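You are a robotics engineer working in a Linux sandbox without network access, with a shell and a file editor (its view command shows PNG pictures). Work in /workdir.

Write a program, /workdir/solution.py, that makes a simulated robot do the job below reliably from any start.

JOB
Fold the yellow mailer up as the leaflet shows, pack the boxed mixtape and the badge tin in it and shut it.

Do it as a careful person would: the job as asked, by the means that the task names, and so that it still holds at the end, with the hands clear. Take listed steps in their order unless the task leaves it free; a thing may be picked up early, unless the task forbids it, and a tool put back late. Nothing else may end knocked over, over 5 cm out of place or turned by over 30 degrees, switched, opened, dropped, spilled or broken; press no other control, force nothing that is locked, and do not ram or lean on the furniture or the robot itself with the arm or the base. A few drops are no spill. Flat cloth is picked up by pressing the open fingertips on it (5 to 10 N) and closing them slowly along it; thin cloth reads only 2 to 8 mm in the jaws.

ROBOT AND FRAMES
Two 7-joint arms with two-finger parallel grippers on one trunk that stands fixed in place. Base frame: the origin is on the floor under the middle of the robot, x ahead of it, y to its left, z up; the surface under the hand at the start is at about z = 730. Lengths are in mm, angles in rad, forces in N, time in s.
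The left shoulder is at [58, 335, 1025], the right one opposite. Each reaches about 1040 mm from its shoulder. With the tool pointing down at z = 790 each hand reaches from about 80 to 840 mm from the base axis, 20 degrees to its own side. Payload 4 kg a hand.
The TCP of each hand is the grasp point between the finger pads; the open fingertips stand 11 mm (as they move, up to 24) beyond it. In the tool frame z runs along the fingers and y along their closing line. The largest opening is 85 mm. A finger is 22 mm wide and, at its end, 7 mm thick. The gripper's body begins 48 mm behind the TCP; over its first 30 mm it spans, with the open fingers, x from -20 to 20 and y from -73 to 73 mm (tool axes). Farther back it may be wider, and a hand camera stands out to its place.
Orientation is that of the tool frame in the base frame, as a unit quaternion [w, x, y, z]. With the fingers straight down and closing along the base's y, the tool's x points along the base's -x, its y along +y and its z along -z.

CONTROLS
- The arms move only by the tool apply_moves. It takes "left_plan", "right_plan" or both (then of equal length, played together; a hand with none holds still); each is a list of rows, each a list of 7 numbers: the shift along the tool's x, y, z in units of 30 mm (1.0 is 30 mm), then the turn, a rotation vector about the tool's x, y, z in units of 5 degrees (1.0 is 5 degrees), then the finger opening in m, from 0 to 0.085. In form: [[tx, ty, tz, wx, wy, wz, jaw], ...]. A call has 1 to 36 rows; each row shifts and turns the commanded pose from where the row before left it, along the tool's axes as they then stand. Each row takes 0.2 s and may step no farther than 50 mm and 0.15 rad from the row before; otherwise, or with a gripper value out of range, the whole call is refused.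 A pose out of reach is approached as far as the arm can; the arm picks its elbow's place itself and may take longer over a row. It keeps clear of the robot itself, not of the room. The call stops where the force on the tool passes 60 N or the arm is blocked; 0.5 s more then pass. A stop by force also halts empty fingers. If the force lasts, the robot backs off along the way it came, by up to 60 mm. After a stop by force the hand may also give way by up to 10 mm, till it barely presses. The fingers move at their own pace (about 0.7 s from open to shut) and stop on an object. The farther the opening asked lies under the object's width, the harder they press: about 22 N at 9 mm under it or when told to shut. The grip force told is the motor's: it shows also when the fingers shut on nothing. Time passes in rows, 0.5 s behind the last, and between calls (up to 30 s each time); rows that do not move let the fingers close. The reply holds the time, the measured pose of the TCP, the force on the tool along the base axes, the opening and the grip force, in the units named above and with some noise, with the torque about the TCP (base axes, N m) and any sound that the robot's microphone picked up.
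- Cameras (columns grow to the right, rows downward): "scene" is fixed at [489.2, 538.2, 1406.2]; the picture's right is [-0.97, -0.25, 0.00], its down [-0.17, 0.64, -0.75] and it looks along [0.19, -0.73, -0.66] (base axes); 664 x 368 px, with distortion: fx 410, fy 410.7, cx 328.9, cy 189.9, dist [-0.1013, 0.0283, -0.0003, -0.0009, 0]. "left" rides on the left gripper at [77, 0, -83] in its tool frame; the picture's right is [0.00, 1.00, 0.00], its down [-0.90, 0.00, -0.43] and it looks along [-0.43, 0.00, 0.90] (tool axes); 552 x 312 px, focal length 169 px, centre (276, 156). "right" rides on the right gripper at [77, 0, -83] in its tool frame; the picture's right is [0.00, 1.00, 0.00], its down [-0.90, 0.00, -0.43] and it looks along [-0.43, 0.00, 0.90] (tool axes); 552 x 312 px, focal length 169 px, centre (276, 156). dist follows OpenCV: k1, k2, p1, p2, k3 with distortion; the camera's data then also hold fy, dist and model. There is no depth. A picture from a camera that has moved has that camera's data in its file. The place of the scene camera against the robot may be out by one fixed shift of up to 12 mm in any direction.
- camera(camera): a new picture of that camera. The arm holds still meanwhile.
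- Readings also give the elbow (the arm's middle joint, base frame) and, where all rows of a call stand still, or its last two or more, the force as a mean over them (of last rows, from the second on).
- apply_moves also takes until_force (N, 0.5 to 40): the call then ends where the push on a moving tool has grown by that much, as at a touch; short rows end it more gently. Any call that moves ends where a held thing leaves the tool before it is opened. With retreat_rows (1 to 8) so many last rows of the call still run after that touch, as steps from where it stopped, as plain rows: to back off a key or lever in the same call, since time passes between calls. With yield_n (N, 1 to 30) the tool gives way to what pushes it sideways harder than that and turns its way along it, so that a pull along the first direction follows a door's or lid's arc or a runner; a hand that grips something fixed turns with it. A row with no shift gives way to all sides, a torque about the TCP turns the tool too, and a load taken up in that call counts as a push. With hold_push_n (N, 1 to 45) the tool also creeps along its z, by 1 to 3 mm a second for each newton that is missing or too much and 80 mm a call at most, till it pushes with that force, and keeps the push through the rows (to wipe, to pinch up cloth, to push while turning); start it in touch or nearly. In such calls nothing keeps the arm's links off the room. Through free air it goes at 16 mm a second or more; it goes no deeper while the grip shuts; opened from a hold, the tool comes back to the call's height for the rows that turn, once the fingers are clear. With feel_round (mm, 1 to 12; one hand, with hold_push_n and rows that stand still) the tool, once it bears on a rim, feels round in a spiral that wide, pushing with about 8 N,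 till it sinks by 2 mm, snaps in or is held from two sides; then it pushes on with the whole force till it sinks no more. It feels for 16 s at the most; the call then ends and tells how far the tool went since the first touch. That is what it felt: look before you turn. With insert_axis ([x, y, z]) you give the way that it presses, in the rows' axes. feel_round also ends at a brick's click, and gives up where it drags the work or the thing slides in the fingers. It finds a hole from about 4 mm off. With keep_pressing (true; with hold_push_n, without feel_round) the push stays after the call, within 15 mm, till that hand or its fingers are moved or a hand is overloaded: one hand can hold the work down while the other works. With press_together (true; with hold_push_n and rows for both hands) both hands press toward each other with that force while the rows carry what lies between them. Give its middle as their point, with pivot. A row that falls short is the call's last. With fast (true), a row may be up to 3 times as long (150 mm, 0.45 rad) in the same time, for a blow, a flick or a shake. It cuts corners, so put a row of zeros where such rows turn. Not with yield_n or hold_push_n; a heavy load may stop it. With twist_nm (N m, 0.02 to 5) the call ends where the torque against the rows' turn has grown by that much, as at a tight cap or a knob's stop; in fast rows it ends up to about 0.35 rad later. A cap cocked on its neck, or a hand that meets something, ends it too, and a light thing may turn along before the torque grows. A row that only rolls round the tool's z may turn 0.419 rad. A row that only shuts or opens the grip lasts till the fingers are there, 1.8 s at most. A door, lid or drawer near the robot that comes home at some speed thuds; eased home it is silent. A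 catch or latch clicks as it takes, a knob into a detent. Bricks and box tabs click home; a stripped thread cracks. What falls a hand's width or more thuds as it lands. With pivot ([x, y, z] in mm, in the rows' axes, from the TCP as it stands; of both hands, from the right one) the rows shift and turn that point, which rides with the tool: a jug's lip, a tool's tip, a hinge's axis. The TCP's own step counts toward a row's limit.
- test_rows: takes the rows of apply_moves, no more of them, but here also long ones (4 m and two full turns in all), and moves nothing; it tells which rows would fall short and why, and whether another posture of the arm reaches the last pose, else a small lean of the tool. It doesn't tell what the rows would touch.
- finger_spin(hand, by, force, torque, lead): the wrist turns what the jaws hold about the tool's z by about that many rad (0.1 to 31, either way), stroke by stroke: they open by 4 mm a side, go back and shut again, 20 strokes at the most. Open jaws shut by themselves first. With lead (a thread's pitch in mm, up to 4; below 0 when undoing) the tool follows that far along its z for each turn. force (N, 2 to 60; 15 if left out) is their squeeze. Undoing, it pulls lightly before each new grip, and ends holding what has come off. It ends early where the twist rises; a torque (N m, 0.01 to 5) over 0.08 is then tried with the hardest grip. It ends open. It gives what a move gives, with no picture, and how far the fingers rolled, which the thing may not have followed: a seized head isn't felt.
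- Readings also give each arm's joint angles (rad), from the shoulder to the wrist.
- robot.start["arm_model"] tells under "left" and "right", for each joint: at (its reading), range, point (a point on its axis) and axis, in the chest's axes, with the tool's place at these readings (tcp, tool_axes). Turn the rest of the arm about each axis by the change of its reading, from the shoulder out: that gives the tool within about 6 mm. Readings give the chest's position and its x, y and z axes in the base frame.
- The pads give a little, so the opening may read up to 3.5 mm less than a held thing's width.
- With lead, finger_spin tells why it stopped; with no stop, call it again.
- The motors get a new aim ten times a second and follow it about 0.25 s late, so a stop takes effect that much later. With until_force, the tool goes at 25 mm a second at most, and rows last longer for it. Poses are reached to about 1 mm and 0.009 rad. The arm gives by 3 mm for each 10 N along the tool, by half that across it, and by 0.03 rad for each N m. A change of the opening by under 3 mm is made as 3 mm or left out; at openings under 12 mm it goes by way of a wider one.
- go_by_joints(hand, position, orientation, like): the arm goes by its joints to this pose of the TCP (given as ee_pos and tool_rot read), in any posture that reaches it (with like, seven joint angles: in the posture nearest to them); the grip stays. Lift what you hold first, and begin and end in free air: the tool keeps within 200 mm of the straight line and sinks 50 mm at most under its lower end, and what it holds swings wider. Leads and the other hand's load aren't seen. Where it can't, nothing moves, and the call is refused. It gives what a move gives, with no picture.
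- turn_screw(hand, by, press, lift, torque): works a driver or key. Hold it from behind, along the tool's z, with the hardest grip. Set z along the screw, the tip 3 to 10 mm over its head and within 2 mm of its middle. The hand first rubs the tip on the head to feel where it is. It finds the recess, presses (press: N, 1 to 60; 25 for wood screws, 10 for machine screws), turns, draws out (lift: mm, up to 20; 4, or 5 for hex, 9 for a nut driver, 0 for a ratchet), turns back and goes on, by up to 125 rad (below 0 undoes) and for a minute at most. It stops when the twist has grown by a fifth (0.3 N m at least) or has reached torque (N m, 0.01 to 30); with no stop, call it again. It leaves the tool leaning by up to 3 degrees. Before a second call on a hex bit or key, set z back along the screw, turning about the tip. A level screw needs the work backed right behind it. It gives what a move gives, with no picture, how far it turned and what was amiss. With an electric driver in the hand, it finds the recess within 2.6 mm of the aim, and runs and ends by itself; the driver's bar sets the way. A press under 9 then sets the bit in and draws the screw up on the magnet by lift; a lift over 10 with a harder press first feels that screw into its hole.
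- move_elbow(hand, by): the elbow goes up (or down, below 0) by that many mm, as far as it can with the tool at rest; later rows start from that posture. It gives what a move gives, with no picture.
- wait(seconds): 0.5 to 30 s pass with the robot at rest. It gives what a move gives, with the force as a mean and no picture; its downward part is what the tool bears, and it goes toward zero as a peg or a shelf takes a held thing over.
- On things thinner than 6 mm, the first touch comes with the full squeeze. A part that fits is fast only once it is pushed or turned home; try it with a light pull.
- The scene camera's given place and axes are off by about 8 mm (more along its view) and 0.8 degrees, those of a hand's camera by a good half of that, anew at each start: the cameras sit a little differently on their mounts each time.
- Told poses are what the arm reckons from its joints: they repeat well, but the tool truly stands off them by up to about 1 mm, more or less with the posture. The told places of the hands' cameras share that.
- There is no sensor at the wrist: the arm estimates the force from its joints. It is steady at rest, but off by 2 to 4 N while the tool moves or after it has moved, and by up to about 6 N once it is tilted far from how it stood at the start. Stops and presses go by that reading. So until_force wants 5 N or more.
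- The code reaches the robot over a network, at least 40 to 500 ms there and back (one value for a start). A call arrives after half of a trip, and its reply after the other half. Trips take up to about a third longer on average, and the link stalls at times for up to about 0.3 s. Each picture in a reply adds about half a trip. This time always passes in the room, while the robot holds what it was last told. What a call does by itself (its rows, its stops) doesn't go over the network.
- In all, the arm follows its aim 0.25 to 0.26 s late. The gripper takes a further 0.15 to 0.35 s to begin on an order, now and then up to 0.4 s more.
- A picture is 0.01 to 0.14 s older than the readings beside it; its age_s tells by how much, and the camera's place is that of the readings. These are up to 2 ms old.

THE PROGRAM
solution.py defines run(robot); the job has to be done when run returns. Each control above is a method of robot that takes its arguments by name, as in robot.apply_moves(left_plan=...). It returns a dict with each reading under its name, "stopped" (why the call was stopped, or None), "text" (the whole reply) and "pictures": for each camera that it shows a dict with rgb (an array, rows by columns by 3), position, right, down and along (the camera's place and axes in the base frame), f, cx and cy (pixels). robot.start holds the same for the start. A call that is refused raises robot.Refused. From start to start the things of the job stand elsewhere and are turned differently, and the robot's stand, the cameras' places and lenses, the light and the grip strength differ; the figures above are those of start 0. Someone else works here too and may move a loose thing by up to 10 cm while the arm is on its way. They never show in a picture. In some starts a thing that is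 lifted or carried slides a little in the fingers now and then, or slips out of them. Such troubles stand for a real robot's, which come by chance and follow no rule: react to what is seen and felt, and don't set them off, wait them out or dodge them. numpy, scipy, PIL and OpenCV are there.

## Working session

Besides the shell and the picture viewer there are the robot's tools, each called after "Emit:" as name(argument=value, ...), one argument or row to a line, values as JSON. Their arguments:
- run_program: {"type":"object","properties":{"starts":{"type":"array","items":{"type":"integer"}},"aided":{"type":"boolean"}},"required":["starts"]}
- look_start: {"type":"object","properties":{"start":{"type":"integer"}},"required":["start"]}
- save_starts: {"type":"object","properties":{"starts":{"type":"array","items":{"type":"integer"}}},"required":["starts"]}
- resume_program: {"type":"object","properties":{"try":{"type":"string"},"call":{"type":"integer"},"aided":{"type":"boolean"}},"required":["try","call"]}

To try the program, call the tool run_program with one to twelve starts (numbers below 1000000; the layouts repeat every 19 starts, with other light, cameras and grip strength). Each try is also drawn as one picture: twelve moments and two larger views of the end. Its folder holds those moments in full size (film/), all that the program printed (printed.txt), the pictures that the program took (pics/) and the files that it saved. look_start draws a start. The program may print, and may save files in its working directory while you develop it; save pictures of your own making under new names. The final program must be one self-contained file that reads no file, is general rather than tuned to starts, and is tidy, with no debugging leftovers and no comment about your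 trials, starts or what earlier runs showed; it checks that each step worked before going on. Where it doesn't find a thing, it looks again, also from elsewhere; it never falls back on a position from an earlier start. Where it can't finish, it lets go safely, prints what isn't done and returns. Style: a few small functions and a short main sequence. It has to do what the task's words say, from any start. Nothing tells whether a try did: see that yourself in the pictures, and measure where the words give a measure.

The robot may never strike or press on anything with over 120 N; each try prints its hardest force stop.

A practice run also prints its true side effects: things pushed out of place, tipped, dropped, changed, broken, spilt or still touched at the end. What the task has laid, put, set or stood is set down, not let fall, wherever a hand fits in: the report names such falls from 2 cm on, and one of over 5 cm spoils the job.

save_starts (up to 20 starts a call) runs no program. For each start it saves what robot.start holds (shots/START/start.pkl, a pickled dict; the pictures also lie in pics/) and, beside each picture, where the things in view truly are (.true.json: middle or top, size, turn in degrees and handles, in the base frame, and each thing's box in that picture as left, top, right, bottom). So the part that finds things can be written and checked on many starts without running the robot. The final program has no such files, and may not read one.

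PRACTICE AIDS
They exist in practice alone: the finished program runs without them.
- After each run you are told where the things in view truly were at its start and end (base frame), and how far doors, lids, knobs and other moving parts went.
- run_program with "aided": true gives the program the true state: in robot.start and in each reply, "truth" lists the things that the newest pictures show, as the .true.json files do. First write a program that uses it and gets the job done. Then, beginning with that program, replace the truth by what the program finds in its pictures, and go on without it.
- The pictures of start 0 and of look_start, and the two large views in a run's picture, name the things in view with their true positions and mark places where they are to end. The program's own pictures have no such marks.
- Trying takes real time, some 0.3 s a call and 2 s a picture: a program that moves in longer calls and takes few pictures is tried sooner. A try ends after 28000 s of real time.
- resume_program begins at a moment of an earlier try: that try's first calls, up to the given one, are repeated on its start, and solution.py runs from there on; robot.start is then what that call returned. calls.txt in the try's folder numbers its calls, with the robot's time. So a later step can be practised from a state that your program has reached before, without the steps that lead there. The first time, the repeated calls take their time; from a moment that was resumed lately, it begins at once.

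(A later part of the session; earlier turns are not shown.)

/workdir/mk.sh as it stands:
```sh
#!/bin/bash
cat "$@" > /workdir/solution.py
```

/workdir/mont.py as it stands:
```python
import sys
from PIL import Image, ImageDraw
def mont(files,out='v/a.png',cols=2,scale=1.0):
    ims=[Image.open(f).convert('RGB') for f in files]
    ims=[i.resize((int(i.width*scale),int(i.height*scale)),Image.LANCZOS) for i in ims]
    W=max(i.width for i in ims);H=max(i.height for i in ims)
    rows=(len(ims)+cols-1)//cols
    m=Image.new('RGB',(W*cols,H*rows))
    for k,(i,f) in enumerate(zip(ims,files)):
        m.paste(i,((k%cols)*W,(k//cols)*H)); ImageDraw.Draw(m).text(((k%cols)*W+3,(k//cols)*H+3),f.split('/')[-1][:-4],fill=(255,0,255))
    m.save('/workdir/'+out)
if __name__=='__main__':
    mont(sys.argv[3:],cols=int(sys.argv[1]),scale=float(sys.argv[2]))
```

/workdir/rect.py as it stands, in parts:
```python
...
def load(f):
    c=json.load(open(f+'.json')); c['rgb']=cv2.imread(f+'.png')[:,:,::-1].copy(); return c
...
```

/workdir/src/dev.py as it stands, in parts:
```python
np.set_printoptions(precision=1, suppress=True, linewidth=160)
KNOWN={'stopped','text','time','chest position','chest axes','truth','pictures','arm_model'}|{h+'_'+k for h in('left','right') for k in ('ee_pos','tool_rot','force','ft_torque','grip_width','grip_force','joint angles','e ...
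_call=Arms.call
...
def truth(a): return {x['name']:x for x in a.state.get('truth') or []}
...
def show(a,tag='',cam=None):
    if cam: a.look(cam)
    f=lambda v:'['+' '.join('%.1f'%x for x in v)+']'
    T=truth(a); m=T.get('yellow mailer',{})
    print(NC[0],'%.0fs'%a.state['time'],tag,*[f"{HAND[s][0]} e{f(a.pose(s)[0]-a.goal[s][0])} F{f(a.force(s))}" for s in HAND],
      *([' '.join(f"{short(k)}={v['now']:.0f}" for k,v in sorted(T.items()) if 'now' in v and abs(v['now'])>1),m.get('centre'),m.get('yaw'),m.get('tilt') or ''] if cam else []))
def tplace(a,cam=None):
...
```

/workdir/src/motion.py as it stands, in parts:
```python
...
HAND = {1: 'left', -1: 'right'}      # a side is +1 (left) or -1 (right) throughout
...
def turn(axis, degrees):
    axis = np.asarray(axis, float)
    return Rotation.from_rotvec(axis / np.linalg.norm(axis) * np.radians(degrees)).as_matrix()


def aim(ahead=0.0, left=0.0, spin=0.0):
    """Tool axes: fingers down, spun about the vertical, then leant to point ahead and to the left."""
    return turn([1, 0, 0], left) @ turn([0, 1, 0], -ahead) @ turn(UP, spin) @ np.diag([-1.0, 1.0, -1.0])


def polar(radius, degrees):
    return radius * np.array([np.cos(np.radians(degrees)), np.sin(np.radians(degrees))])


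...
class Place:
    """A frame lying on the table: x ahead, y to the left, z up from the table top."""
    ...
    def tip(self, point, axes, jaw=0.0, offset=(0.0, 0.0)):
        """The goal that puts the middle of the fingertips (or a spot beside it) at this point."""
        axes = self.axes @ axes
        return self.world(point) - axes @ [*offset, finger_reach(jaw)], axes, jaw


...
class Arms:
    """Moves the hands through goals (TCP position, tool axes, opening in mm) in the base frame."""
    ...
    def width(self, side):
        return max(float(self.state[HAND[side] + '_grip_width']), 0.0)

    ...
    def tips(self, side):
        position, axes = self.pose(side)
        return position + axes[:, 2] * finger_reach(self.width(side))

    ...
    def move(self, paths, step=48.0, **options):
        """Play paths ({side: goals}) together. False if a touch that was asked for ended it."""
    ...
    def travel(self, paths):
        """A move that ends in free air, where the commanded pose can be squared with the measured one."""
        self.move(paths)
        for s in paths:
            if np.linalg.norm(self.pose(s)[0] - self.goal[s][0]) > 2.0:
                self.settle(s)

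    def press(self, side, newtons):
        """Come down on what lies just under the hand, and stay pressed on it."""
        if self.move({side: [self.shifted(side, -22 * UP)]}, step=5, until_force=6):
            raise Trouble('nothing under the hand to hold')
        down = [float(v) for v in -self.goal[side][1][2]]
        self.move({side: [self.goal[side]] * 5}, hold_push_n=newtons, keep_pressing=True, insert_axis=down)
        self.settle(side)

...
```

View /workdir/v/a.png

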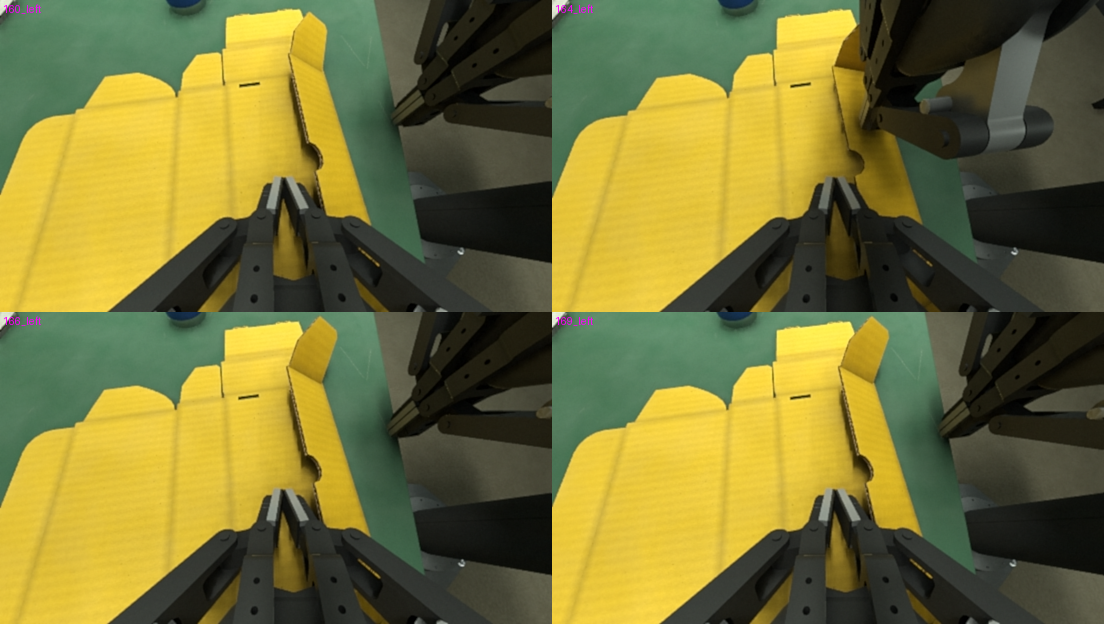

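```bash
cd /workdir; cat edge.py; python3 edge.py 2>&1 | tail -20; cat geo.py | head -40; cat runs/013_start4/printed.txt; tail -5 runs/013_start4/calls.txt | cut -c1-200
```

```text
from rect import *
import sys
tiles=[]
for s in range(19):
    ims=[]
    best=None
    for cam in ('left','right'):
        c=load(f'shots/{s}/pics/000_{cam}')
        X,Y=np.meshgrid(np.arange(1150,380,-4.),np.arange(560,-560,-4.),indexing='ij')
        uv=project(c,np.stack([X,Y,0*X+730],-1)).astype(np.float32)
        ims.append(cv2.remap(c['rgb'],uv[...,0],uv[...,1],cv2.INTER_LINEAR))
    c=load(f'shots/{s}/pics/000_scene'); uv=project(c,np.stack([X,Y,0*X+730],-1)).astype(np.float32)
    im=np.maximum(ims[0],ims[1]) if 0 else cv2.remap(c['rgb'],uv[...,0],uv[...,1],cv2.INTER_LINEAR)
    out=[]
    for I in ims:
        f=I.astype(float); g=(f[...,1]-f[...,0])/(f.sum(-1)+30)>0.06
        e=[]
        for y in (450,300,-300,-450):
            col=g[:,int((560-y)/4)]; idx=np.nonzero(col)[0]; e.append(int(X[idx[-1],0]) if len(idx) else None)
        out.append(e)
    print(s,out)
    cv2.line(im,(0,int((1150-500)/4)),(300,int((1150-500)/4)),(255,0,0)); cv2.line(im,(140,0),(140,200),(255,0,0)); cv2.putText(im,str(s),(2,12),0,.5,(255,0,255))
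    tiles.append(im)
tiles.append(0*tiles[0])
cv2.imwrite('v/a.png',np.vstack([np.hstack(tiles[i*5:i*5+5]) for i in range(4)])[:,:,::-1])
0 [[486, 482, 478, 582], [666, 482, 478, 474]]
1 [[482, 482, 482, 686], [650, 486, 486, 486]]
2 [[478, 478, 862, None], [830, 614, 474, 470]]
3 [[470, 470, 618, 830], [None, 1014, 474, 474]]
4 [[486, 486, 490, 514], [510, 494, 490, 486]]
5 [[486, 486, 586, 798], [838, 622, 486, 486]]
6 [[478, 478, 962, None], [490, 490, 490, 490]]
7 [[470, 470, 586, 794], [526, 490, 486, 482]]
8 [[474, 474, 610, 790], [806, 562, 482, 482]]
9 [[470, 470, 958, None], [526, 486, 478, 478]]
10 [[474, 474, 854, 1062], [None, None, 462, 466]]
11 [[486, 482, 486, 570], [1138, 922, 466, 466]]
12 [[482, 482, 922, 1134], [890, 674, 482, 478]]
13 [[482, 482, None, None], [854, 638, 486, 482]]
14 [[482, 482, 486, 486], [898, 682, 482, 482]]
15 [[478, 478, None, None], [None, 970, 474, 478]]
16 [[478, 478, 666, 878], [834, 618, 478, 478]]
17 [[474, 474, 914, 1122], [598, 474, 474, 474]]
18 [[486, 486, 486, 510], [1142, 926, 478, 478]]
import json,pickle,numpy as np,collections
acc=collections.defaultdict(list)
for s in range(19):
    T={}
    for c in ['scene','left','right']:
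        d=json.load(open(f'shots/{s}/pics/000_{c}.true.json'))
        for t in d['things']: T[t['name']]=t
    m=T['yellow mailer']; c=np.array(m['centre'])
    a=np.radians(m['yaw']+90)
    l,r=T.get('yellow mailer left inner wall'),T.get('yellow mailer right inner wall')
    if l and r:
        d=np.array(l['centre'])-r['centre']; a=np.arctan2(d[1],d[0])-np.pi/2
    else: continue
    R=np.array([[np.cos(a),-np.sin(a),0],[np.sin(a),np.cos(a),0],[0,0,1]])
    for k,t in T.items():
        if 'pivot' in t:
            acc[k,'pivot'].append(R.T@(t['pivot']-c)); acc[k,'centre'].append(R.T@(t['centre']-c)); acc[k,'axis'].append(R.T@t['axis'])
            acc[k,'now'].append([t['now']]+t['shut_open'])
            if 'handles' in t: acc[k,'handle'].append(R.T@(t['handles'][0]-c))
for k in sorted(set(k for k,_ in acc)):
    print(k[14:].ljust(18),*[f"{w} {np.round(np.mean(acc[k,w],0),1)}" for w in ['pivot','centre','axis','handle','now'] if (k,w) in acc],len(acc[k,'pivot']))
1 2s beside l e[0.2 0.1 0.4] F[-1.9 -0.2 1.3] r e[0.4 0.6 0.3] F[-1.5 0.1 -0.5]
2 3s clamp l e[-0.5 1.0 0.8] F[-2.0 3.3 2.4] r e[0.1 -0.6 0.7] F[-0.3 -2.8 1.8]
3 5s moved l e[0.1 -0.1 2.1] F[3.0 0.1 4.6] r e[0.3 0.5 2.1] F[3.3 0.3 4.5]
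  note 5 [('taken', '')]
5 6s released l e[-0.9 0.4 -0.2] F[0.7 0.0 -0.7] r e[0.0 -0.3 -0.2] F[-0.7 -1.6 -1.0]  [592.0, 0.0, 732.0] -92.0 
  note 6 [('right hand out of reach, approached as far as the arm can', 'row 8 (row 8: joint 4 at its end (1 is at the shoulder); short by 8.0 mm and 0.0 rad)')]
Traceback (most recent call last):
  File "solution.py", line 182, in run
    a.travel({1:[M.tip((-20,55,70),H),M.tip((-20,55,22),H)],-1:[M.tip((262,-50,70),W,0,(11,0)),M.tip((262,-50,8),W,0,(11,0))]}); show(a)
    ~~~~~~~~^^^^^^^^^^^^^^^^^^^^^^^^^^^^^^^^^^^^^^^^^^^^^^^^^^^^^^^^^^^^^^^^^^^^^^^^^^^^^^^^^^^^^^^^^^^^^^^^^^^^^^^^^^^^^^^^^^^
  File "solution.py", line 126, in travel
    self.move(paths)
    ~~~~~~~~~^^^^^^^
  File "solution.py", line 121, in move
    raise Trouble(reply['stopped'] or short[0])
<run_path>.Trouble: right hand out of reach, approached as far as the arm can: row 8 (row 8: joint 4 at its end (1 is at the shoulder); short by 8.0 mm and 0.0 rad)
2 3.3 s apply_moves
3 4.9 s apply_moves
4 6.2 s apply_moves
5 6.3 s camera
6 9.3 s apply_moves
```

```bash
cd /workdir; python3 - <<'E'
import pickle
st=pickle.load(open('shots/4/start.pkl','rb'))
print(st['arm_model']['left']['range'],st['arm_model']['right']['range'])
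E
python3 - <<'E'
import re
s=open('/workdir/src/motion.py').read()
s=s.replace('''def polar(''','''def pointing(tilt, heading, spin=0.0):
    """Tool axes: fingers down and spun about the vertical, then tilted to point toward this heading."""
    return turn([*polar(1.0, heading - 90), 0.0], tilt) @ aim(spin=spin)


def polar(''',1)
open('/workdir/src/motion.py','w').write(s)
s=open('/workdir/src/dev.py').read()
s=s.replace("'pictures','arm_model'}","'pictures','arm_model','taken'}")
open('/workdir/src/dev.py','w').write(s)
E
cat > t2.py <<'E'
def run(robot):
    a=Arms(robot); M=tplace(a); V=aim()
    G=Place(544,0,730,0)
    a.travel({s:[M.tip((69,s*161,90),V),M.tip((69,s*161,10),V)] for s in HAND}); show(a,'beside')
    a.move({s:[M.tip((69,s*161,0.8),V),M.tip((62,s*155,0.8),V),M.tip((59,s*151,0.8),V)] for s in HAND},step=10); show(a,'clamp')
    a.move({s:[G.tip((60,s*151,0.8),V)] for s in HAND},step=12); show(a,'moved')
    a.move({s:[G.tip((66,s*158,1),V),G.tip((66,s*158,70),V)] for s in HAND}); show(a,'released','left')
    M=tplace(a)
    H=aim(ahead=55); W=pointing(60,-75,105)
    a.travel({-1:[M.tip((-93,40,70),H,0,(11,0)),M.tip((-93,40,12),H,0,(11,0))],1:[M.tip((222,125,70),W),M.tip((222,125,12),W)]}); show(a)
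    a.move({-1:[M.tip((-93,40,-8),H,0,(11,0))]},step=10); show(a,'seesaw','left')
    a.move({1:[M.tip((224,68,12),W)]}); show(a,'under','left')
    a.move({-1:[M.tip((-93,40,20),H,0,(11,0)),M.tip((-32,55,18),H,0,(11,0))]}); show(a,'over','left')
    a.press(-1,25); show(a,'held','left')
    def arc(th):
        x,z=polar(170,th); nx,nz=polar(20,th-90)
        k=min(1,th/70)
        return M.tip((52.5+x+nx,66,z+nz),pointing(60+10*k,-75-15*k,105-15*k))
    for lo,hi in((15,60),(70,90),(100,120),(125,130),(135,140)):
        a.move({1:[arc(t) for t in np.arange(lo,hi+1,5 if lo>120 else 10)]}); show(a,'arc %d'%hi,'left')
    robot.wait(seconds=4)
    a.move({1:[arc(t) for t in np.arange(130,50,-10)]}); show(a,'back','left')
E
./mk.sh src/motion.py src/dev.py t2.py; python3 - <<'E'
import sys; sys.path.insert(0,'/workdir')
from solution import *
print(pointing(60,-90,90)*100); print(aim(ahead=55)*100); print(pointing(55,0)*100)
E
```

```text
[[-3.05433, 3.05433], [-2.19911, 2.19911], [-3.05433, 3.05433], [0.03491, 2.53073], [-3.05433, 3.05433], [-2.04204, 2.04204], [-3.05433, 3.05433]] [[-3.05433, 3.05433], [-2.19911, 2.19911], [-3.05433, 3.05433], [0.03491, 2.53073], [-3.05433, 3.05433], [-2.04204, 2.04204], [-3.05433, 3.05433]]
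[[  -0.  -100.     0. ]
 [ -50.     0.   -86.6]
 [  86.6   -0.   -50. ]]
[[-57.4   0.   81.9]
 [  0.  100.    0. ]
 [-81.9   0.  -57.4]]
[[-57.4  -0.   81.9]
 [  0.  100.    0. ]
 [-81.9   0.  -57.4]]
```

Emit:
run_program(
  starts=[4],
  aided=true,
)

```text
start 4: the program ran to its end; ended at 33 s after 28 calls; force stops 0; side effects: tape mailer is still touched; picture: runs/014_start4/film.png
truly, at the start (base frame, mm): yellow mailer middle [619.0, -1.0, 731.0], turned -93.0 degrees; boxed mixtape middle [876.0, 204.0, 764.0], turned -106.0 degrees; yellow mailer inside top [623.0, -2.0, 733.0], turned -93.0 degrees; badge tin middle [735.0, -231.0, 740.0], turned -75.0 degrees; yellow mailer left front ear middle [549.0, 125.0, 731.0], turned to -0.0 degrees (shut 90.0, open 0.0); yellow mailer right front ear middle [538.0, -120.0, 731.0], turned to -0.0 degrees (shut 90.0, open 0.0); yellow mailer left inner wall middle [627.0, 182.0, 731.0], turned to 0.0 degrees (shut 90.0, open 0.0); yellow mailer left wall top middle [626.0, 154.0, 731.0], turned to 0.0 degrees (shut 90.0, open 0.0); yellow mailer right inner wall middle [610.0, -184.0, 731.0], turned to 0.0 degrees (shut 90.0, open 0.0); yellow mailer left outer wall middle [624.0, 127.0, 731.0], turned to 0.0 degrees (shut 90.0, open 0.0); yellow mailer right wall top middle [612.0, -157.0, 731.0], turned to 0.0 degrees (shut 90.0, open 0.0); yellow mailer right outer wall middle [613.0, -129.0, 731.0], turned to 0.0 degrees (shut 90.0, open 0.0); yellow mailer front wall middle [542.0, 2.0, 731.0], turned to 0.0 degrees (shut 90.0, open 0.0); yellow mailer left back ear middle [700.0, 118.0, 731.0], turned to 0.0 degrees (shut 90.0, open 0.0); yellow mailer right back ear middle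 [689.0, -127.0, 731.0], turned to 0.0 degrees (shut 90.0, open 0.0); yellow mailer back wall middle [696.0, -5.0, 731.0], turned to -0.0 degrees (shut 90.0, open 0.0)
truly, at the end (base frame, mm): yellow mailer middle [534.0, -1.0, 731.0], turned -93.0 degrees; boxed mixtape middle [876.0, 204.0, 764.0], turned -106.0 degrees; yellow mailer inside top [538.0, -1.0, 733.0], turned -93.0 degrees; badge tin middle [735.0, -231.0, 740.0], turned -75.0 degrees; yellow mailer left outer wall middle [540.0, 127.0, 732.0], turned to 0.1 degrees (shut 90.0, open 0.0); yellow mailer front wall middle [457.0, 3.0, 731.0], turned to -1.1 degrees (shut 90.0, open 0.0); yellow mailer left front ear middle [464.0, 126.0, 731.0], turned to 0.7 degrees (shut 90.0, open 0.0); yellow mailer left wall top middle [542.0, 155.0, 732.0], turned to -0.0 degrees (shut 90.0, open 0.0); yellow mailer back wall middle [611.0, -4.0, 731.0], turned to 0.0 degrees (shut 90.0, open 0.0); yellow mailer left back ear middle [616.0, 118.0, 732.0], turned to 0.0 degrees (shut 90.0, open 0.0); yellow mailer left inner wall middle [543.0, 182.0, 732.0], turned to 0.0 degrees (shut 90.0, open 0.0); yellow mailer left lid wing middle [693.0, 101.0, 732.0], turned to -0.1 degrees (shut 90.0, open 0.0); yellow mailer lid middle [686.0, -8.0, 732.0], turned to 0.0 degrees (shut 90.0, open 0.0); yellow mailer tuck flap middle [758.0, -11.0, 732.0], turned to -0.2 degrees (shut 90.0, open 0.0); yellow mailer right outer wall middle [528.0, -128.0, 732.0], turned to 0.0 degrees (shut 90.0, open 0.0); yellow mailer right front ear middle [453.0, -119.0, 731.0], turned to 0.3 degrees (shut 90.0, open 0.0)
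truly, parts that move: yellow mailer left front ear turns from 90 (shut) to 0 (open) degrees: -0 at the start, -0 to 0.8 on the way, 0.7 at the end; yellow mailer right front ear turns from 90 (shut) to 0 (open) degrees: -0 at the start, -0 to 0.3 on the way, 0.3 at the end; yellow mailer left inner wall turns from 90 (shut) to 0 (open) degrees: 0 at the start, 0 to 0.1 on the way, 0 at the end; yellow mailer left wall top turns from 90 (shut) to 0 (open) degrees: 0 at the start, 0 to 0.4 on the way, -0 at the end; yellow mailer right inner wall turns from 90 (shut) to 0 (open) degrees: 0 at the start, 0 to 0 on the way, -0 at the end; yellow mailer left outer wall turns from 90 (shut) to 0 (open) degrees: 0 at the start, 0 to 0.1 on the way, 0.1 at the end; yellow mailer right wall top turns from 90 (shut) to 0 (open) degrees: 0 at the start, 0 to 0.5 on the way, 0.2 at the end; yellow mailer right outer wall turns from 90 (shut) to 0 (open) degrees: 0 at the start, -0.2 to 0.1 on the way, 0 at the end
1 2s beside l e[-0.3 0.5 -0.8] F[-1.3 0.3 0.7] r e[0.0 0.5 0.2] F[-0.4 0.0 -0.8]
2 4s clamp l e[0.8 1.8 2.1] F[0.4 3.9 2.8] r e[0.9 -0.2 2.1] F[1.3 -2.6 2.5]
3 5s moved l e[-0.4 0.2 1.9] F[3.8 -0.9 4.3] r e[0.3 0.2 2.0] F[2.2 0.0 5.3]
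5 7s released l e[-0.5 1.1 0.3] F[-0.2 0.1 -1.1] r e[-0.4 0.1 -0.6] F[-1.3 -0.7 -1.9]  [570.0, -1.0, 732.0] -92.0 
6 11s  l e[-0.5 0.6 -0.4] F[-0.2 0.4 2.1] r e[0.6 -0.0 -0.6] F[-0.2 -1.2 -1.5]
8 12s seesaw l e[-0.9 0.4 0.1] F[0.1 0.5 2.3] r e[0.5 -0.1 7.9] F[-2.9 -2.1 14.6] front=-2 [558.0, 0.0, 776.0] -92.0 30
10 13s under l e[0.3 1.5 0.2] F[1.2 -0.3 0.7] r e[-1.9 0.3 0.7] F[-3.2 -1.8 4.6] front=-1 [532.0, 0.0, 797.0] -91.0 53
12 14s over l e[-0.3 0.6 -0.5] F[0.9 -0.7 -1.5] r e[0.9 -0.2 -0.1] F[-1.4 -1.8 -1.1] front=-1 [533.0, -1.0, 732.0] -93.0 
15 17s held l e[-0.4 -0.1 0.4] F[0.8 0.5 -1.0] r e[0.0 0.0 0.0] F[-7.4 -5.6 24.5] front=-1 [534.0, -1.0, 731.0] -93.0 
17 20s arc 60 l e[0.1 -1.2 -0.7] F[1.7 2.0 1.0] r e[0.1 0.1 0.0] F[-7.5 -5.4 24.5] front=-1 [534.0, -1.0, 731.0] -93.0 
19 21s arc 90 l e[0.2 -0.1 -0.3] F[1.4 0.5 0.5] r e[0.2 0.2 0.0] F[-7.5 -5.8 24.6] front=-1 [534.0, -1.0, 731.0] -93.0 
21 23s arc 120 l e[0.2 -0.7 -0.5] F[1.0 -0.4 1.5] r e[0.3 0.2 0.0] F[-7.0 -5.6 24.6] front=-1 [534.0, -1.0, 731.0] -93.0 
23 24s arc 130 l e[0.9 -0.6 0.1] F[2.8 0.6 1.8] r e[0.4 0.3 0.0] F[-7.0 -5.4 24.4] front=-1 [534.0, -1.0, 731.0] -93.0 
25 25s arc 140 l e[1.0 -0.6 0.6] F[1.8 1.1 0.0] r e[0.4 0.3 0.0] F[-6.8 -5.6 24.2] front=-1 [534.0, -1.0, 731.0] -93.0 
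27 33s back l e[0.1 0.5 0.3] F[-0.2 1.2 -0.4] r e[0.8 0.6 0.1] F[-6.4 -5.2 24.1] front=-1 [534.0, -1.0, 731.0] -93.0
```

```bash
cd /workdir; cat > t3.py <<'E'
def run(robot):
    a=Arms(robot); M=tplace(a); V=aim()
    G=Place(544,0,730,0)
    a.travel({s:[M.tip((72,s*165,90),V),M.tip((72,s*165,10),V)] for s in HAND}); show(a,'beside')
    for z in (6,4,3,2,1,0,-1,-2):
        a.move({s:[M.tip((72,s*165,z),V)]*2 for s in HAND}); show(a,'z%d'%z)
    print([a.width(s) for s in HAND],[a.tips(s) for s in HAND])
    a.move({s:[M.tip((72,s*165,0),V)]*2 for s in HAND})
    for x in (66,62,58,50,40):
        a.move({s:[M.tip((x,s*165,0),V)] for s in HAND},step=5); show(a,'x%d'%x,'left')
    a.move({s:[M.tip((0,s*165,0),V)] for s in HAND},step=12); show(a,'x0','left')
E
./mk.sh src/motion.py src/dev.py t3.py
```

```text
(no output)
```

Emit:
run_program(
  starts=[4],
  aided=true,
)

```text
start 4: the program ran to its end; ended at 18 s after 22 calls; force stops 0; side effects: none; picture: runs/015_start4/film.png
truly, at the start (base frame, mm): yellow mailer middle [619.0, -1.0, 731.0], turned -93.0 degrees; boxed mixtape middle [876.0, 204.0, 764.0], turned -106.0 degrees; yellow mailer inside top [623.0, -2.0, 733.0], turned -93.0 degrees; badge tin middle [735.0, -231.0, 740.0], turned -75.0 degrees; yellow mailer left front ear middle [549.0, 125.0, 731.0], turned to -0.0 degrees (shut 90.0, open 0.0); yellow mailer right front ear middle [538.0, -120.0, 731.0], turned to -0.0 degrees (shut 90.0, open 0.0); yellow mailer left inner wall middle [627.0, 182.0, 731.0], turned to 0.0 degrees (shut 90.0, open 0.0); yellow mailer left wall top middle [626.0, 154.0, 731.0], turned to 0.0 degrees (shut 90.0, open 0.0); yellow mailer right inner wall middle [610.0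, -184.0, 731.0], turned to 0.0 degrees (shut 90.0, open 0.0); yellow mailer left outer wall middle [624.0, 127.0, 731.0], turned to 0.0 degrees (shut 90.0, open 0.0); yellow mailer right wall top middle [612.0, -157.0, 731.0], turned to 0.0 degrees (shut 90.0, open 0.0); yellow mailer right outer wall middle [613.0, -129.0, 731.0], turned to 0.0 degrees (shut 90.0, open 0.0); yellow mailer front wall middle [542.0, 2.0, 731.0], turned to 0.0 degrees (shut 90.0, open 0.0); yellow mailer left back ear middle [700.0, 118.0, 731.0], turned to 0.0 degrees (shut 90.0, open 0.0); yellow mailer right back ear middle [689.0, -127.0, 731.0], turned to 0.0 degrees (shut 90.0, open 0.0); yellow mailer back wall middle [696.0, -5.0, 731.0], turned to -0.0 degrees (shut 90.0, open 0.0)
truly, at the end (base frame, mm): yellow mailer middle [557.0, 1.0, 732.0], turned -92.0 degrees; boxed mixtape middle [876.0, 204.0, 764.0], turned -106.0 degrees; yellow mailer inside top [561.0, 1.0, 733.0], turned -92.0 degrees; badge tin middle [735.0, -231.0, 740.0], turned -75.0 degrees; yellow mailer right back ear middle [628.0, -125.0, 732.0], turned to 0.0 degrees (shut 90.0, open 0.0); yellow mailer left back ear middle [638.0, 120.0, 732.0], turned to 0.0 degrees (shut 90.0, open 0.0); yellow mailer right wall top middle [551.0, -155.0, 731.0], turned to 0.0 degrees (shut 90.0, open 0.0); yellow mailer left wall top middle [564.0, 156.0, 731.0], turned to 0.0 degrees (shut 90.0, open 0.0); yellow mailer left inner wall middle [565.0, 184.0, 732.0], turned to 0.0 degrees (shut 90.0, open 0.0); yellow mailer right inner wall middle [550.0, -182.0, 732.0], turned to 0.0 degrees (shut 90.0, open 0.0); yellow mailer right outer wall middle [552.0, -127.0, 732.0], turned to -0.0 degrees (shut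 90.0, open 0.0); yellow mailer left outer wall middle [563.0, 129.0, 732.0], turned to -0.0 degrees (shut 90.0, open 0.0); yellow mailer right lid wing middle [706.0, -115.0, 732.0], turned to 0.0 degrees (shut 90.0, open 0.0); yellow mailer left lid wing middle [715.0, 104.0, 732.0], turned to 0.0 degrees (shut 90.0, open 0.0); yellow mailer back wall middle [634.0, -2.0, 732.0], turned to -0.0 degrees (shut 90.0, open 0.0); yellow mailer lid middle [710.0, -6.0, 732.0], turned to 0.0 degrees (shut 90.0, open 0.0)
truly, parts that move: yellow mailer left front ear turns from 90 (shut) to 0 (open) degrees: -0 at the start, -0 to -0 on the way, 0 at the end; yellow mailer right front ear turns from 90 (shut) to 0 (open) degrees: -0 at the start, -0 to -0 on the way, 0 at the end; yellow mailer left inner wall turns from 90 (shut) to 0 (open) degrees: 0 at the start, 0 to 0 on the way, 0 at the end; yellow mailer left wall top turns from 90 (shut) to 0 (open) degrees: 0 at the start, 0 to 0 on the way, 0 at the end; yellow mailer right inner wall turns from 90 (shut) to 0 (open) degrees: 0 at the start, 0 to 0 on the way, 0 at the end; yellow mailer left outer wall turns from 90 (shut) to 0 (open) degrees: 0 at the start, 0 to 0 on the way, -0 at the end; yellow mailer right wall top turns from 90 (shut) to 0 (open) degrees: 0 at the start, 0 to 0 on the way, 0 at the end; yellow mailer right outer wall turns from 90 (shut) to 0 (open) degrees: 0 at the start, 0 to 0 on the way, -0 at the end
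1 2s beside l e[-0.7 0.4 -0.5] F[-1.3 -0.1 0.8] r e[0.1 -0.3 -0.2] F[-0.7 0.2 -1.2]
2 3s z6 l e[-0.3 0.4 -0.1] F[-0.7 -0.8 2.0] r e[0.5 -0.3 -0.1] F[-0.3 -0.7 1.3]
3 4s z4 l e[-0.4 0.4 -0.7] F[1.2 -0.3 1.2] r e[0.4 -0.2 -0.3] F[-0.2 -0.4 1.3]
4 5s z3 l e[-0.2 0.3 -0.6] F[1.3 0.3 1.5] r e[0.6 -0.0 -0.1] F[0.0 -0.1 0.8]
5 6s z2 l e[-0.4 0.3 -0.7] F[2.5 -0.6 0.8] r e[0.5 -0.2 -0.4] F[-0.7 -1.1 0.9]
6 7s z1 l e[-0.4 0.3 -0.7] F[1.7 -0.1 0.7] r e[0.1 0.1 -0.3] F[0.4 -1.2 1.3]
7 8s z0 l e[-0.2 0.2 -0.2] F[1.2 0.6 1.3] r e[0.5 -0.2 -0.0] F[1.0 0.7 0.7]
8 9s z-1 l e[-0.3 0.2 0.8] F[1.4 0.3 2.0] r e[0.4 -0.2 1.0] F[0.3 0.6 2.6]
9 10s z-2 l e[-0.3 0.2 1.8] F[0.7 0.6 3.7] r e[0.4 -0.2 2.0] F[-0.3 0.3 4.3]
[0.0, 0.0] [array([697.7, 160.4, 729.8]), array([ 683.5, -169.7,  730. ])]
12 12s x66 l e[-0.4 0.4 -0.1] F[0.8 0.6 -1.4] r e[-0.3 0.2 -0.2] F[1.1 -0.5 0.0]  [619.0, -1.0, 731.0] -93.0 
14 13s x62 l e[-0.4 0.7 -0.3] F[1.5 -0.7 0.2] r e[0.6 -0.6 0.1] F[1.0 -0.6 -0.5]  [619.0, -1.0, 731.0] -93.0 
16 14s x58 l e[0.3 0.6 -0.0] F[1.2 -0.2 -0.9] r e[0.1 -0.1 -0.0] F[-0.1 -0.7 -0.2]  [616.0, -1.0, 732.0] -93.0 
18 15s x50 l e[-0.3 0.3 -0.3] F[0.6 -0.4 0.0] r e[0.3 0.3 -0.2] F[0.1 -0.2 -1.2]  [608.0, -1.0, 732.0] -92.0 
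20 16s x40 l e[-0.7 0.8 -0.2] F[1.4 0.6 -0.4] r e[0.4 -0.5 0.2] F[-0.1 0.4 -1.4]  [598.0, -1.0, 732.0] -92.0 
22 17s x0 l e[-0.2 0.4 -0.0] F[1.3 0.7 -1.2] r e[-0.2 -0.6 -0.3] F[0.4 0.2 0.7]  [557.0, 1.0, 732.0] -92.0
```

```bash
cd /workdir; cat > t2.py <<'E'
def run(robot):
    a=Arms(robot); M=tplace(a); V=aim()
    G=Place(544,0,730,0)
    e={s:(1 if s*M.yaw>0 else -1) for s in HAND}
    a.travel({s:[M.tip((e[s]*69,s*164,90),V),M.tip((e[s]*69,s*164,10),V)] for s in HAND})
    a.move({s:[M.tip((e[s]*69,s*164,0.3),V),M.tip((e[s]*61.5,s*156,0.3),V)] for s in HAND},step=10); show(a,'clamp')
    a.move({s:[G.tip((e[s]*61.5,s*156,0.3),V)] for s in HAND},step=15); show(a,'moved')
    a.move({s:[G.tip((e[s]*66,s*161,1),V),G.tip((e[s]*66,s*161,70),V)] for s in HAND}); show(a,'released','left')
    M=tplace(a)
    H=aim(ahead=55); W=pointing(60,-75,105)
    a.travel({-1:[M.tip((-93,40,70),H,0,(11,0)),M.tip((-93,40,12),H,0,(11,0))],1:[M.tip((222,125,70),W),M.tip((222,125,12),W)]}); show(a)
    a.move({-1:[M.tip((-93,40,-8),H,0,(11,0))]},step=10); show(a,'seesaw','left')
    a.move({1:[M.tip((224,68,12),W)]}); show(a,'under','left')
    a.move({-1:[M.tip((-93,40,20),H,0,(11,0)),M.tip((-32,55,18),H,0,(11,0))]}); show(a,'over','left')
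    a.press(-1,25); show(a,'held','left')
    if truth(a).get('yellow mailer back wall',{'now':9})['now']<3: return
    def arc(th):
        x,z=polar(170,th); nx,nz=polar(20,th-90)
        k=min(1,th/70)
        return M.tip((52.5+x+nx,66,z+nz),pointing(60+10*k,-75-15*k,105-15*k))
    for lo,hi in((15,60),(70,90),(100,120),(125,130),(135,140)):
        a.move({1:[arc(t) for t in np.arange(lo,hi+1,5 if lo>120 else 10)]}); show(a,'arc %d'%hi,'left')
    robot.wait(seconds=4)
    a.move({1:[arc(t) for t in np.arange(130,50,-10)]}); show(a,'back','left')
E
./mk.sh src/motion.py src/dev.py t2.py
```

```text
(no output)
```

Emit:
run_program(
  starts=[4],
  aided=true,
)

```text
start 4: the program ran to its end; ended at 18 s after 15 calls; force stops 0; side effects: tape mailer is still touched; picture: runs/016_start4/film.png
truly, at the start (base frame, mm): yellow mailer middle [619.0, -1.0, 731.0], turned -93.0 degrees; boxed mixtape middle [876.0, 204.0, 764.0], turned -106.0 degrees; yellow mailer inside top [623.0, -2.0, 733.0], turned -93.0 degrees; badge tin middle [735.0, -231.0, 740.0], turned -75.0 degrees; yellow mailer left front ear middle [549.0, 125.0, 731.0], turned to -0.0 degrees (shut 90.0, open 0.0); yellow mailer right front ear middle [538.0, -120.0, 731.0], turned to -0.0 degrees (shut 90.0, open 0.0); yellow mailer left inner wall middle [627.0, 182.0, 731.0], turned to 0.0 degrees (shut 90.0, open 0.0); yellow mailer left wall top middle [626.0, 154.0, 731.0], turned to 0.0 degrees (shut 90.0, open 0.0); yellow mailer right inner wall middle [610.0, -184.0, 731.0], turned to 0.0 degrees (shut 90.0, open 0.0); yellow mailer left outer wall middle [624.0, 127.0, 731.0], turned to 0.0 degrees (shut 90.0, open 0.0); yellow mailer right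 wall top middle [612.0, -157.0, 731.0], turned to 0.0 degrees (shut 90.0, open 0.0); yellow mailer right outer wall middle [613.0, -129.0, 731.0], turned to 0.0 degrees (shut 90.0, open 0.0); yellow mailer front wall middle [542.0, 2.0, 731.0], turned to 0.0 degrees (shut 90.0, open 0.0); yellow mailer left back ear middle [700.0, 118.0, 731.0], turned to 0.0 degrees (shut 90.0, open 0.0); yellow mailer right back ear middle [689.0, -127.0, 731.0], turned to 0.0 degrees (shut 90.0, open 0.0); yellow mailer back wall middle [696.0, -5.0, 731.0], turned to -0.0 degrees (shut 90.0, open 0.0)
truly, at the end (base frame, mm): yellow mailer middle [532.0, -14.0, 731.0], turned -97.0 degrees; boxed mixtape middle [876.0, 204.0, 764.0], turned -106.0 degrees; yellow mailer inside top [535.0, -14.0, 733.0], turned -97.0 degrees; badge tin middle [735.0, -231.0, 740.0], turned -75.0 degrees; yellow mailer left lid wing middle [698.0, 76.0, 732.0], turned to 1.2 degrees (shut 90.0, open 0.0); yellow mailer left front ear middle [472.0, 117.0, 731.0], turned to 0.2 degrees (shut 90.0, open 0.0); yellow mailer front wall middle [455.0, -4.0, 731.0], turned to -0.2 degrees (shut 90.0, open 0.0); yellow mailer left outer wall middle [548.0, 113.0, 731.0], turned to 0.0 degrees (shut 90.0, open 0.0); yellow mailer left wall top middle [551.0, 141.0, 732.0], turned to 0.0 degrees (shut 90.0, open 0.0); yellow mailer left inner wall middle [555.0, 168.0, 732.0], turned to 0.0 degrees (shut 90.0, open 0.0); yellow mailer left back ear middle [622.0, 98.0, 732.0], turned to 0.1 degrees (shut 90.0, open 0.0); yellow mailer tuck flap middle [754.0, -42.0, 732.0], turned to -0.0 degrees (shut 90.0, open 0.0); yellow mailer back wall middle [608.0, -23.0, 732.0], turned to 0.0 degrees (shut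 90.0, open 0.0); yellow mailer lid middle [683.0, -33.0, 732.0], turned to 0.1 degrees (shut 90.0, open 0.0); yellow mailer right front ear middle [441.0, -126.0, 731.0], turned to 0.1 degrees (shut 90.0, open 0.0); yellow mailer right outer wall middle [515.0, -141.0, 732.0], turned to 0.1 degrees (shut 90.0, open 0.0)
truly, parts that move: yellow mailer left front ear turns from 90 (shut) to 0 (open) degrees: -0 at the start, -0 to 0.2 on the way, 0.2 at the end; yellow mailer right front ear turns from 90 (shut) to 0 (open) degrees: -0 at the start, -0 to 0.1 on the way, 0.1 at the end; yellow mailer left inner wall turns from 90 (shut) to 0 (open) degrees: 0 at the start, 0 to 0 on the way, 0 at the end; yellow mailer left wall top turns from 90 (shut) to 0 (open) degrees: 0 at the start, 0 to 0 on the way, 0 at the end; yellow mailer right inner wall turns from 90 (shut) to 0 (open) degrees: 0 at the start, 0 to 0 on the way, 0 at the end; yellow mailer left outer wall turns from 90 (shut) to 0 (open) degrees: 0 at the start, -0.1 to 0.1 on the way, 0 at the end; yellow mailer right wall top turns from 90 (shut) to 0 (open) degrees: 0 at the start, 0 to 0 on the way, 0 at the end; yellow mailer right outer wall turns from 90 (shut) to 0 (open) degrees: 0 at the start, 0 to 0.2 on the way, 0.1 at the end
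2 4s clamp l e[-1.3 2.3 -0.0] F[-4.4 5.0 1.0] r e[0.7 -1.8 -0.3] F[1.1 -3.6 -0.4]
3 5s moved l e[-1.3 1.3 -0.6] F[2.5 2.6 1.3] r e[0.2 -1.6 -0.4] F[1.5 -3.8 0.7]
5 7s released l e[-0.6 0.4 -0.4] F[-0.5 0.1 -0.6] r e[-0.1 0.0 0.6] F[-1.0 0.0 -1.9]  [544.0, 0.0, 731.0] -89.0 
6 11s  l e[-0.4 0.3 -0.4] F[-0.8 1.5 1.6] r e[-0.6 0.1 -1.2] F[-0.3 -1.8 0.9]
8 12s seesaw l e[-0.8 0.8 -0.3] F[-0.8 1.8 1.8] r e[-0.1 -1.0 -0.5] F[0.2 -1.8 1.9] front=-3 [541.0, 0.0, 747.0] -89.0 15
10 13s under l e[-0.0 0.4 -0.4] F[2.0 0.9 0.8] r e[-0.9 -0.4 -0.8] F[-1.0 -1.6 1.1] front=-2 [535.0, -6.0, 746.0] -93.0 16
12 14s over l e[-0.1 0.6 -0.1] F[0.4 0.4 -1.1] r e[-0.3 0.3 -0.1] F[-1.4 -1.8 -0.9] front=-1 Lwing=1 [531.0, -14.0, 732.0] -97.0 
15 17s held l e[-0.4 0.0 0.3] F[0.2 1.0 -0.7] r e[0.0 0.0 0.0] F[-6.9 -6.9 24.7] Lwing=1 [532.0, -14.0, 731.0] -97.0
```

```bash
cd /workdir; ls runs/016_start4/pics/*.png; python3 mont.py 2 1.0 $(ls runs/016_start4/pics/*.png | tail -4)
```

```text
runs/016_start4/pics/000_left.png
runs/016_start4/pics/000_right.png
runs/016_start4/pics/000_scene.png
runs/016_start4/pics/006_left.png
runs/016_start4/pics/010_left.png
runs/016_start4/pics/012_left.png
runs/016_start4/pics/014_left.png
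runs/016_start4/pics/018_left.png
```

View /workdir/v/a.png

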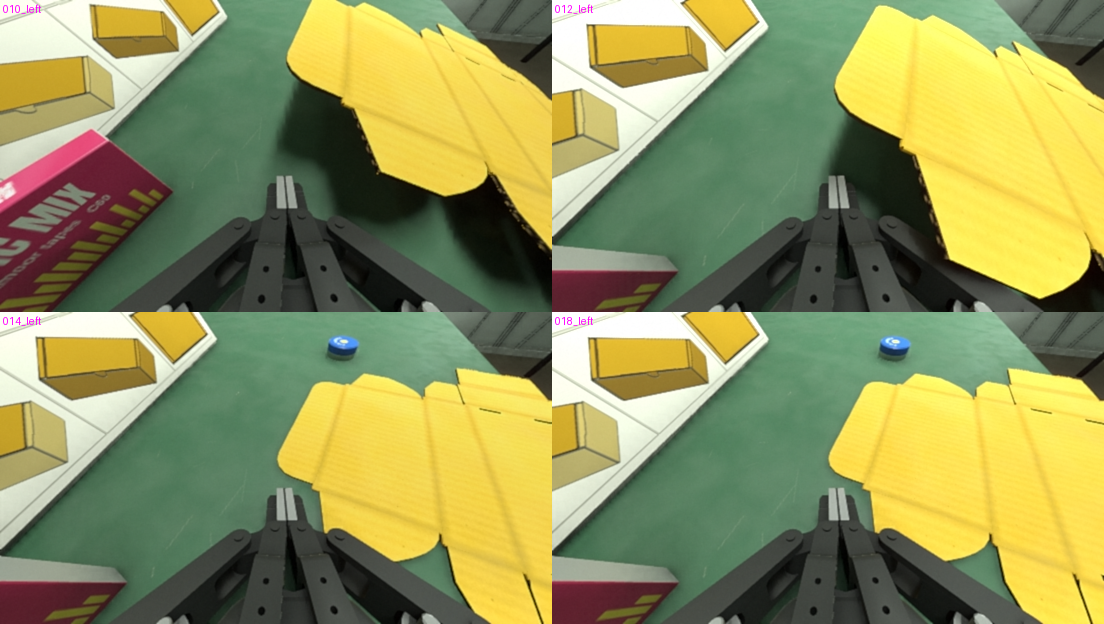

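```bash
cd /workdir; cat > t2.py <<'E'
def run(robot):
    a=Arms(robot); M=tplace(a,'left')
    H=aim(ahead=55); W=pointing(62,-90,90)
    a.travel({-1:[M.tip((-93,40,70),H,0,(11,0)),M.tip((-93,40,12),H,0,(11,0))],1:[M.tip((155,150,70),W),M.tip((155,150,12),W)]}); show(a)
    a.move({-1:[M.tip((-93,40,-7),H,0,(11,0))]},step=10); show(a,'seesaw')
    a.move({1:[M.tip((155,102,12),W)]}); show(a,'under','left')
    a.move({-1:[M.tip((-93,40,20),H,0,(11,0)),M.tip((-32,60,18),H,0,(11,0))]}); show(a,'over','left')
    a.press(-1,25); show(a,'held','left')
    if truth(a).get('yellow mailer back wall',{'now':9})['now']<3: return
    def arc(th):
        x,z=polar(105,th); nx,nz=polar(14,th-90)
        k=np.clip((th-15)/35,0,1); j=np.clip((th-40)/50,0,1)
        return M.tip((52.5+x+nx,102-27*k,z+nz),pointing(62+18*k,-90-15*j,90-15*j))
    for lo,hi in((20,60),(70,90),(100,120),(125,130),(135,140)):
        a.move({1:[arc(t) for t in np.arange(lo,hi+1,5 if lo>120 else 10)]}); show(a,'arc %d'%hi,'left')
    robot.wait(seconds=4)
    a.move({1:[arc(t) for t in np.arange(130,50,-10)]}); show(a,'back','left')
E
./mk.sh src/motion.py src/dev.py t2.py; cat runs/016_start4/calls.txt | head -7
```

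```text
1 2.3 s apply_moves
2 3.5 s apply_moves
3 5.4 s apply_moves
4 6.6 s apply_moves
5 6.6 s camera
6 10.8 s apply_moves
7 11.8 s apply_moves
```

Emit:
resume_program(
  try="runs/016_start4",
  call=4,
  aided=true,
)

```text
start 4: the program ran to its end; ended at 30 s after 23 calls; force stops 0; side effects: tape mailer is still touched; picture: runs/017_start4/film.png
truly, at the start (base frame, mm): yellow mailer middle [619.0, -1.0, 731.0], turned -93.0 degrees; boxed mixtape middle [876.0, 204.0, 764.0], turned -106.0 degrees; yellow mailer inside top [623.0, -2.0, 733.0], turned -93.0 degrees; badge tin middle [735.0, -231.0, 740.0], turned -75.0 degrees; yellow mailer left front ear middle [549.0, 125.0, 731.0], turned to -0.0 degrees (shut 90.0, open 0.0); yellow mailer right front ear middle [538.0, -120.0, 731.0], turned to -0.0 degrees (shut 90.0, open 0.0); yellow mailer left inner wall middle [627.0, 182.0, 731.0], turned to 0.0 degrees (shut 90.0, open 0.0); yellow mailer left wall top middle [626.0, 154.0, 731.0], turned to 0.0 degrees (shut 90.0, open 0.0); yellow mailer right inner wall middle [610.0, -184.0, 731.0], turned to 0.0 degrees (shut 90.0, open 0.0); yellow mailer left outer wall middle [624.0, 127.0, 731.0], turned to 0.0 degrees (shut 90.0, open 0.0); yellow mailer right wall top middle [612.0, -157.0, 731.0], turned to 0.0 degrees (shut 90.0, open 0.0); yellow mailer right outer wall middle [613.0, -129.0, 731.0], turned to 0.0 degrees (shut 90.0, open 0.0); yellow mailer front wall middle [542.0, 2.0, 731.0], turned to 0.0 degrees (shut 90.0, open 0.0); yellow mailer left back ear middle [700.0, 118.0, 731.0], turned to 0.0 degrees (shut 90.0, open 0.0); yellow mailer right back ear middle [689.0, -127.0, 731.0], turned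 to 0.0 degrees (shut 90.0, open 0.0); yellow mailer back wall middle [696.0, -5.0, 731.0], turned to -0.0 degrees (shut 90.0, open 0.0)
truly, at the end (base frame, mm): yellow mailer middle [541.0, -3.0, 731.0], turned -93.0 degrees; boxed mixtape middle [876.0, 204.0, 764.0], turned -106.0 degrees; yellow mailer inside top [545.0, -3.0, 733.0], turned -93.0 degrees; badge tin middle [735.0, -231.0, 740.0], turned -75.0 degrees; yellow mailer left lid wing middle [619.0, 102.0, 831.0], turned to 8.6 degrees (shut 90.0, open 0.0); yellow mailer front wall middle [464.0, 1.0, 732.0], turned to 1.1 degrees (shut 90.0, open 0.0); yellow mailer left front ear middle [472.0, 123.0, 732.0], turned to 0.1 degrees (shut 90.0, open 0.0); yellow mailer left outer wall middle [548.0, 125.0, 732.0], turned to 0.1 degrees (shut 90.0, open 0.0); yellow mailer left back ear middle [606.0, 116.0, 754.0], turned to -1.1 degrees (shut 90.0, open 0.0); yellow mailer left wall top middle [549.0, 152.0, 732.0], turned to 0.0 degrees (shut 90.0, open 0.0); yellow mailer back wall middle [599.0, -6.0, 755.0], turned to 76.5 degrees (shut 90.0, open 0.0); yellow mailer lid middle [615.0, -7.0, 829.0], turned to 1.4 degrees (shut 90.0, open 0.0); yellow mailer left inner wall middle [551.0, 180.0, 732.0], turned to -0.0 degrees (shut 90.0, open 0.0); yellow mailer tuck flap middle [631.0, -8.0, 899.0], turned to -1.3 degrees (shut 90.0, open 0.0); yellow mailer right front ear middle [459.0, -121.0, 732.0], turned to 0.9 degrees (shut 90.0, open 0.0); yellow mailer right outer wall middle [534.0, -131.0, 732.0], turned to 0.2 degrees (shut 90.0, open 0.0)
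truly, parts that move: yellow mailer left front ear turns from 90 (shut) to 0 (open) degrees: -0 at the start, -0 to 0.1 on the way, 0.1 at the end; yellow mailer right front ear turns from 90 (shut) to 0 (open) degrees: -0 at the start, -0 to 1.4 on the way, 0.9 at the end; yellow mailer left inner wall turns from 90 (shut) to 0 (open) degrees: 0 at the start, 0 to 0 on the way, -0 at the end; yellow mailer left wall top turns from 90 (shut) to 0 (open) degrees: 0 at the start, 0 to 0 on the way, 0 at the end; yellow mailer right inner wall turns from 90 (shut) to 0 (open) degrees: 0 at the start, 0 to 0 on the way, 0 at the end; yellow mailer left outer wall turns from 90 (shut) to 0 (open) degrees: 0 at the start, 0 to 0.1 on the way, 0.1 at the end; yellow mailer right wall top turns from 90 (shut) to 0 (open) degrees: 0 at the start, 0 to 0 on the way, 0 at the end; yellow mailer right outer wall turns from 90 (shut) to 0 (open) degrees: 0 at the start, 0 to 0.9 on the way, 0.2 at the end
2 11s  l e[0.3 -0.8 -0.3] F[1.1 -0.9 2.4] r e[-0.2 -0.1 -0.4] F[0.2 0.0 -0.8]
3 12s seesaw l e[-0.1 -0.6 -0.4] F[-0.1 -0.1 1.9] r e[0.2 -0.4 -0.1] F[0.4 -1.9 2.6]
5 13s under l e[0.0 -0.7 -0.4] F[0.2 -0.6 -1.1] r e[0.1 -0.3 0.1] F[0.3 -1.7 2.8] front=-3 [542.0, 0.0, 745.0] -89.0 13
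7 14s over l e[-0.4 -0.2 -0.4] F[1.3 0.7 -0.2] r e[0.5 -0.3 -0.5] F[-0.9 -2.0 -0.9] front=-1 Lwing=2 RFe=1 [541.0, -2.0, 743.0] -90.0 9
10 17s held l e[-0.5 -0.3 -0.2] F[1.2 1.1 -2.6] r e[0.0 0.0 0.0] F[-7.5 -6.2 23.5] back=11 front=1 Lwing=19 lid=5 RFe=1 [543.0, -1.0, 732.0] -90.0 
12 19s arc 60 l e[2.1 2.7 0.6] F[3.3 2.7 -3.5] r e[1.5 -0.6 -0.2] F[-6.1 -6.4 24.8] back=56 front=1 Lwing=16 lid=8 [541.0, -4.0, 732.0] -93.0 
14 20s arc 90 l e[1.6 2.1 0.2] F[6.0 3.9 -1.4] r e[1.5 -0.6 -0.2] F[-5.7 -6.1 24.5] back=85 front=1 Lwing=10 lid=8 [541.0, -4.0, 731.0] -93.0 
16 21s arc 120 l e[0.7 1.3 0.8] F[4.7 3.6 -0.2] r e[1.6 -0.6 -0.2] F[-5.4 -6.0 24.2] back=117 front=1 Lwing=9 lid=6 [541.0, -4.0, 731.0] -93.0 
18 22s arc 130 l e[-0.6 -0.7 0.9] F[3.3 1.0 1.3] r e[1.6 -0.6 -0.2] F[-5.4 -5.7 24.2] back=128 front=1 Lwing=10 lid=6 [541.0, -4.0, 731.0] -93.0 
20 23s arc 140 l e[2.2 0.6 1.8] F[7.5 -1.3 3.5] r e[1.6 -0.5 -0.3] F[-5.4 -5.8 23.9] back=135 front=1 LBe=-2 Lwing=9 lid=6 tuck flap=-1 [541.0, -4.0, 731.0] -93.0 
22 30s back l e[0.6 0.5 0.3] F[0.8 1.4 0.5] r e[1.6 -0.2 -0.2] F[-5.5 -5.9 24.2] back=76 front=1 LBe=-1 Lwing=9 lid=1 tuck flap=-1 [541.0, -3.0, 731.0] -93.0
```

```bash
cd /workdir; cat runs/017_start4/calls.txt | tail -12; ls runs/017_start4/film; python3 mont.py 2 1.0 $(ls runs/017_start4/pics/*.png | tail -2) $(ls runs/017_start4/film/* | tail -6 | head -4)
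```

```text
16 18.8 s camera
17 20.0 s apply_moves
18 20.0 s camera
19 21.2 s apply_moves
20 21.3 s camera
21 22.3 s apply_moves
22 22.3 s camera
23 23.3 s apply_moves
24 23.4 s camera
25 28.1 s wait
26 30.3 s apply_moves
27 30.4 s camera
00_0s.png
01_5s.png
02_5s.png
03_11s.png
04_11s.png
05_17s.png
06_17s.png
07_22s.png
08_22s.png
09_28s.png
10_28s.png
11_30s.png
```

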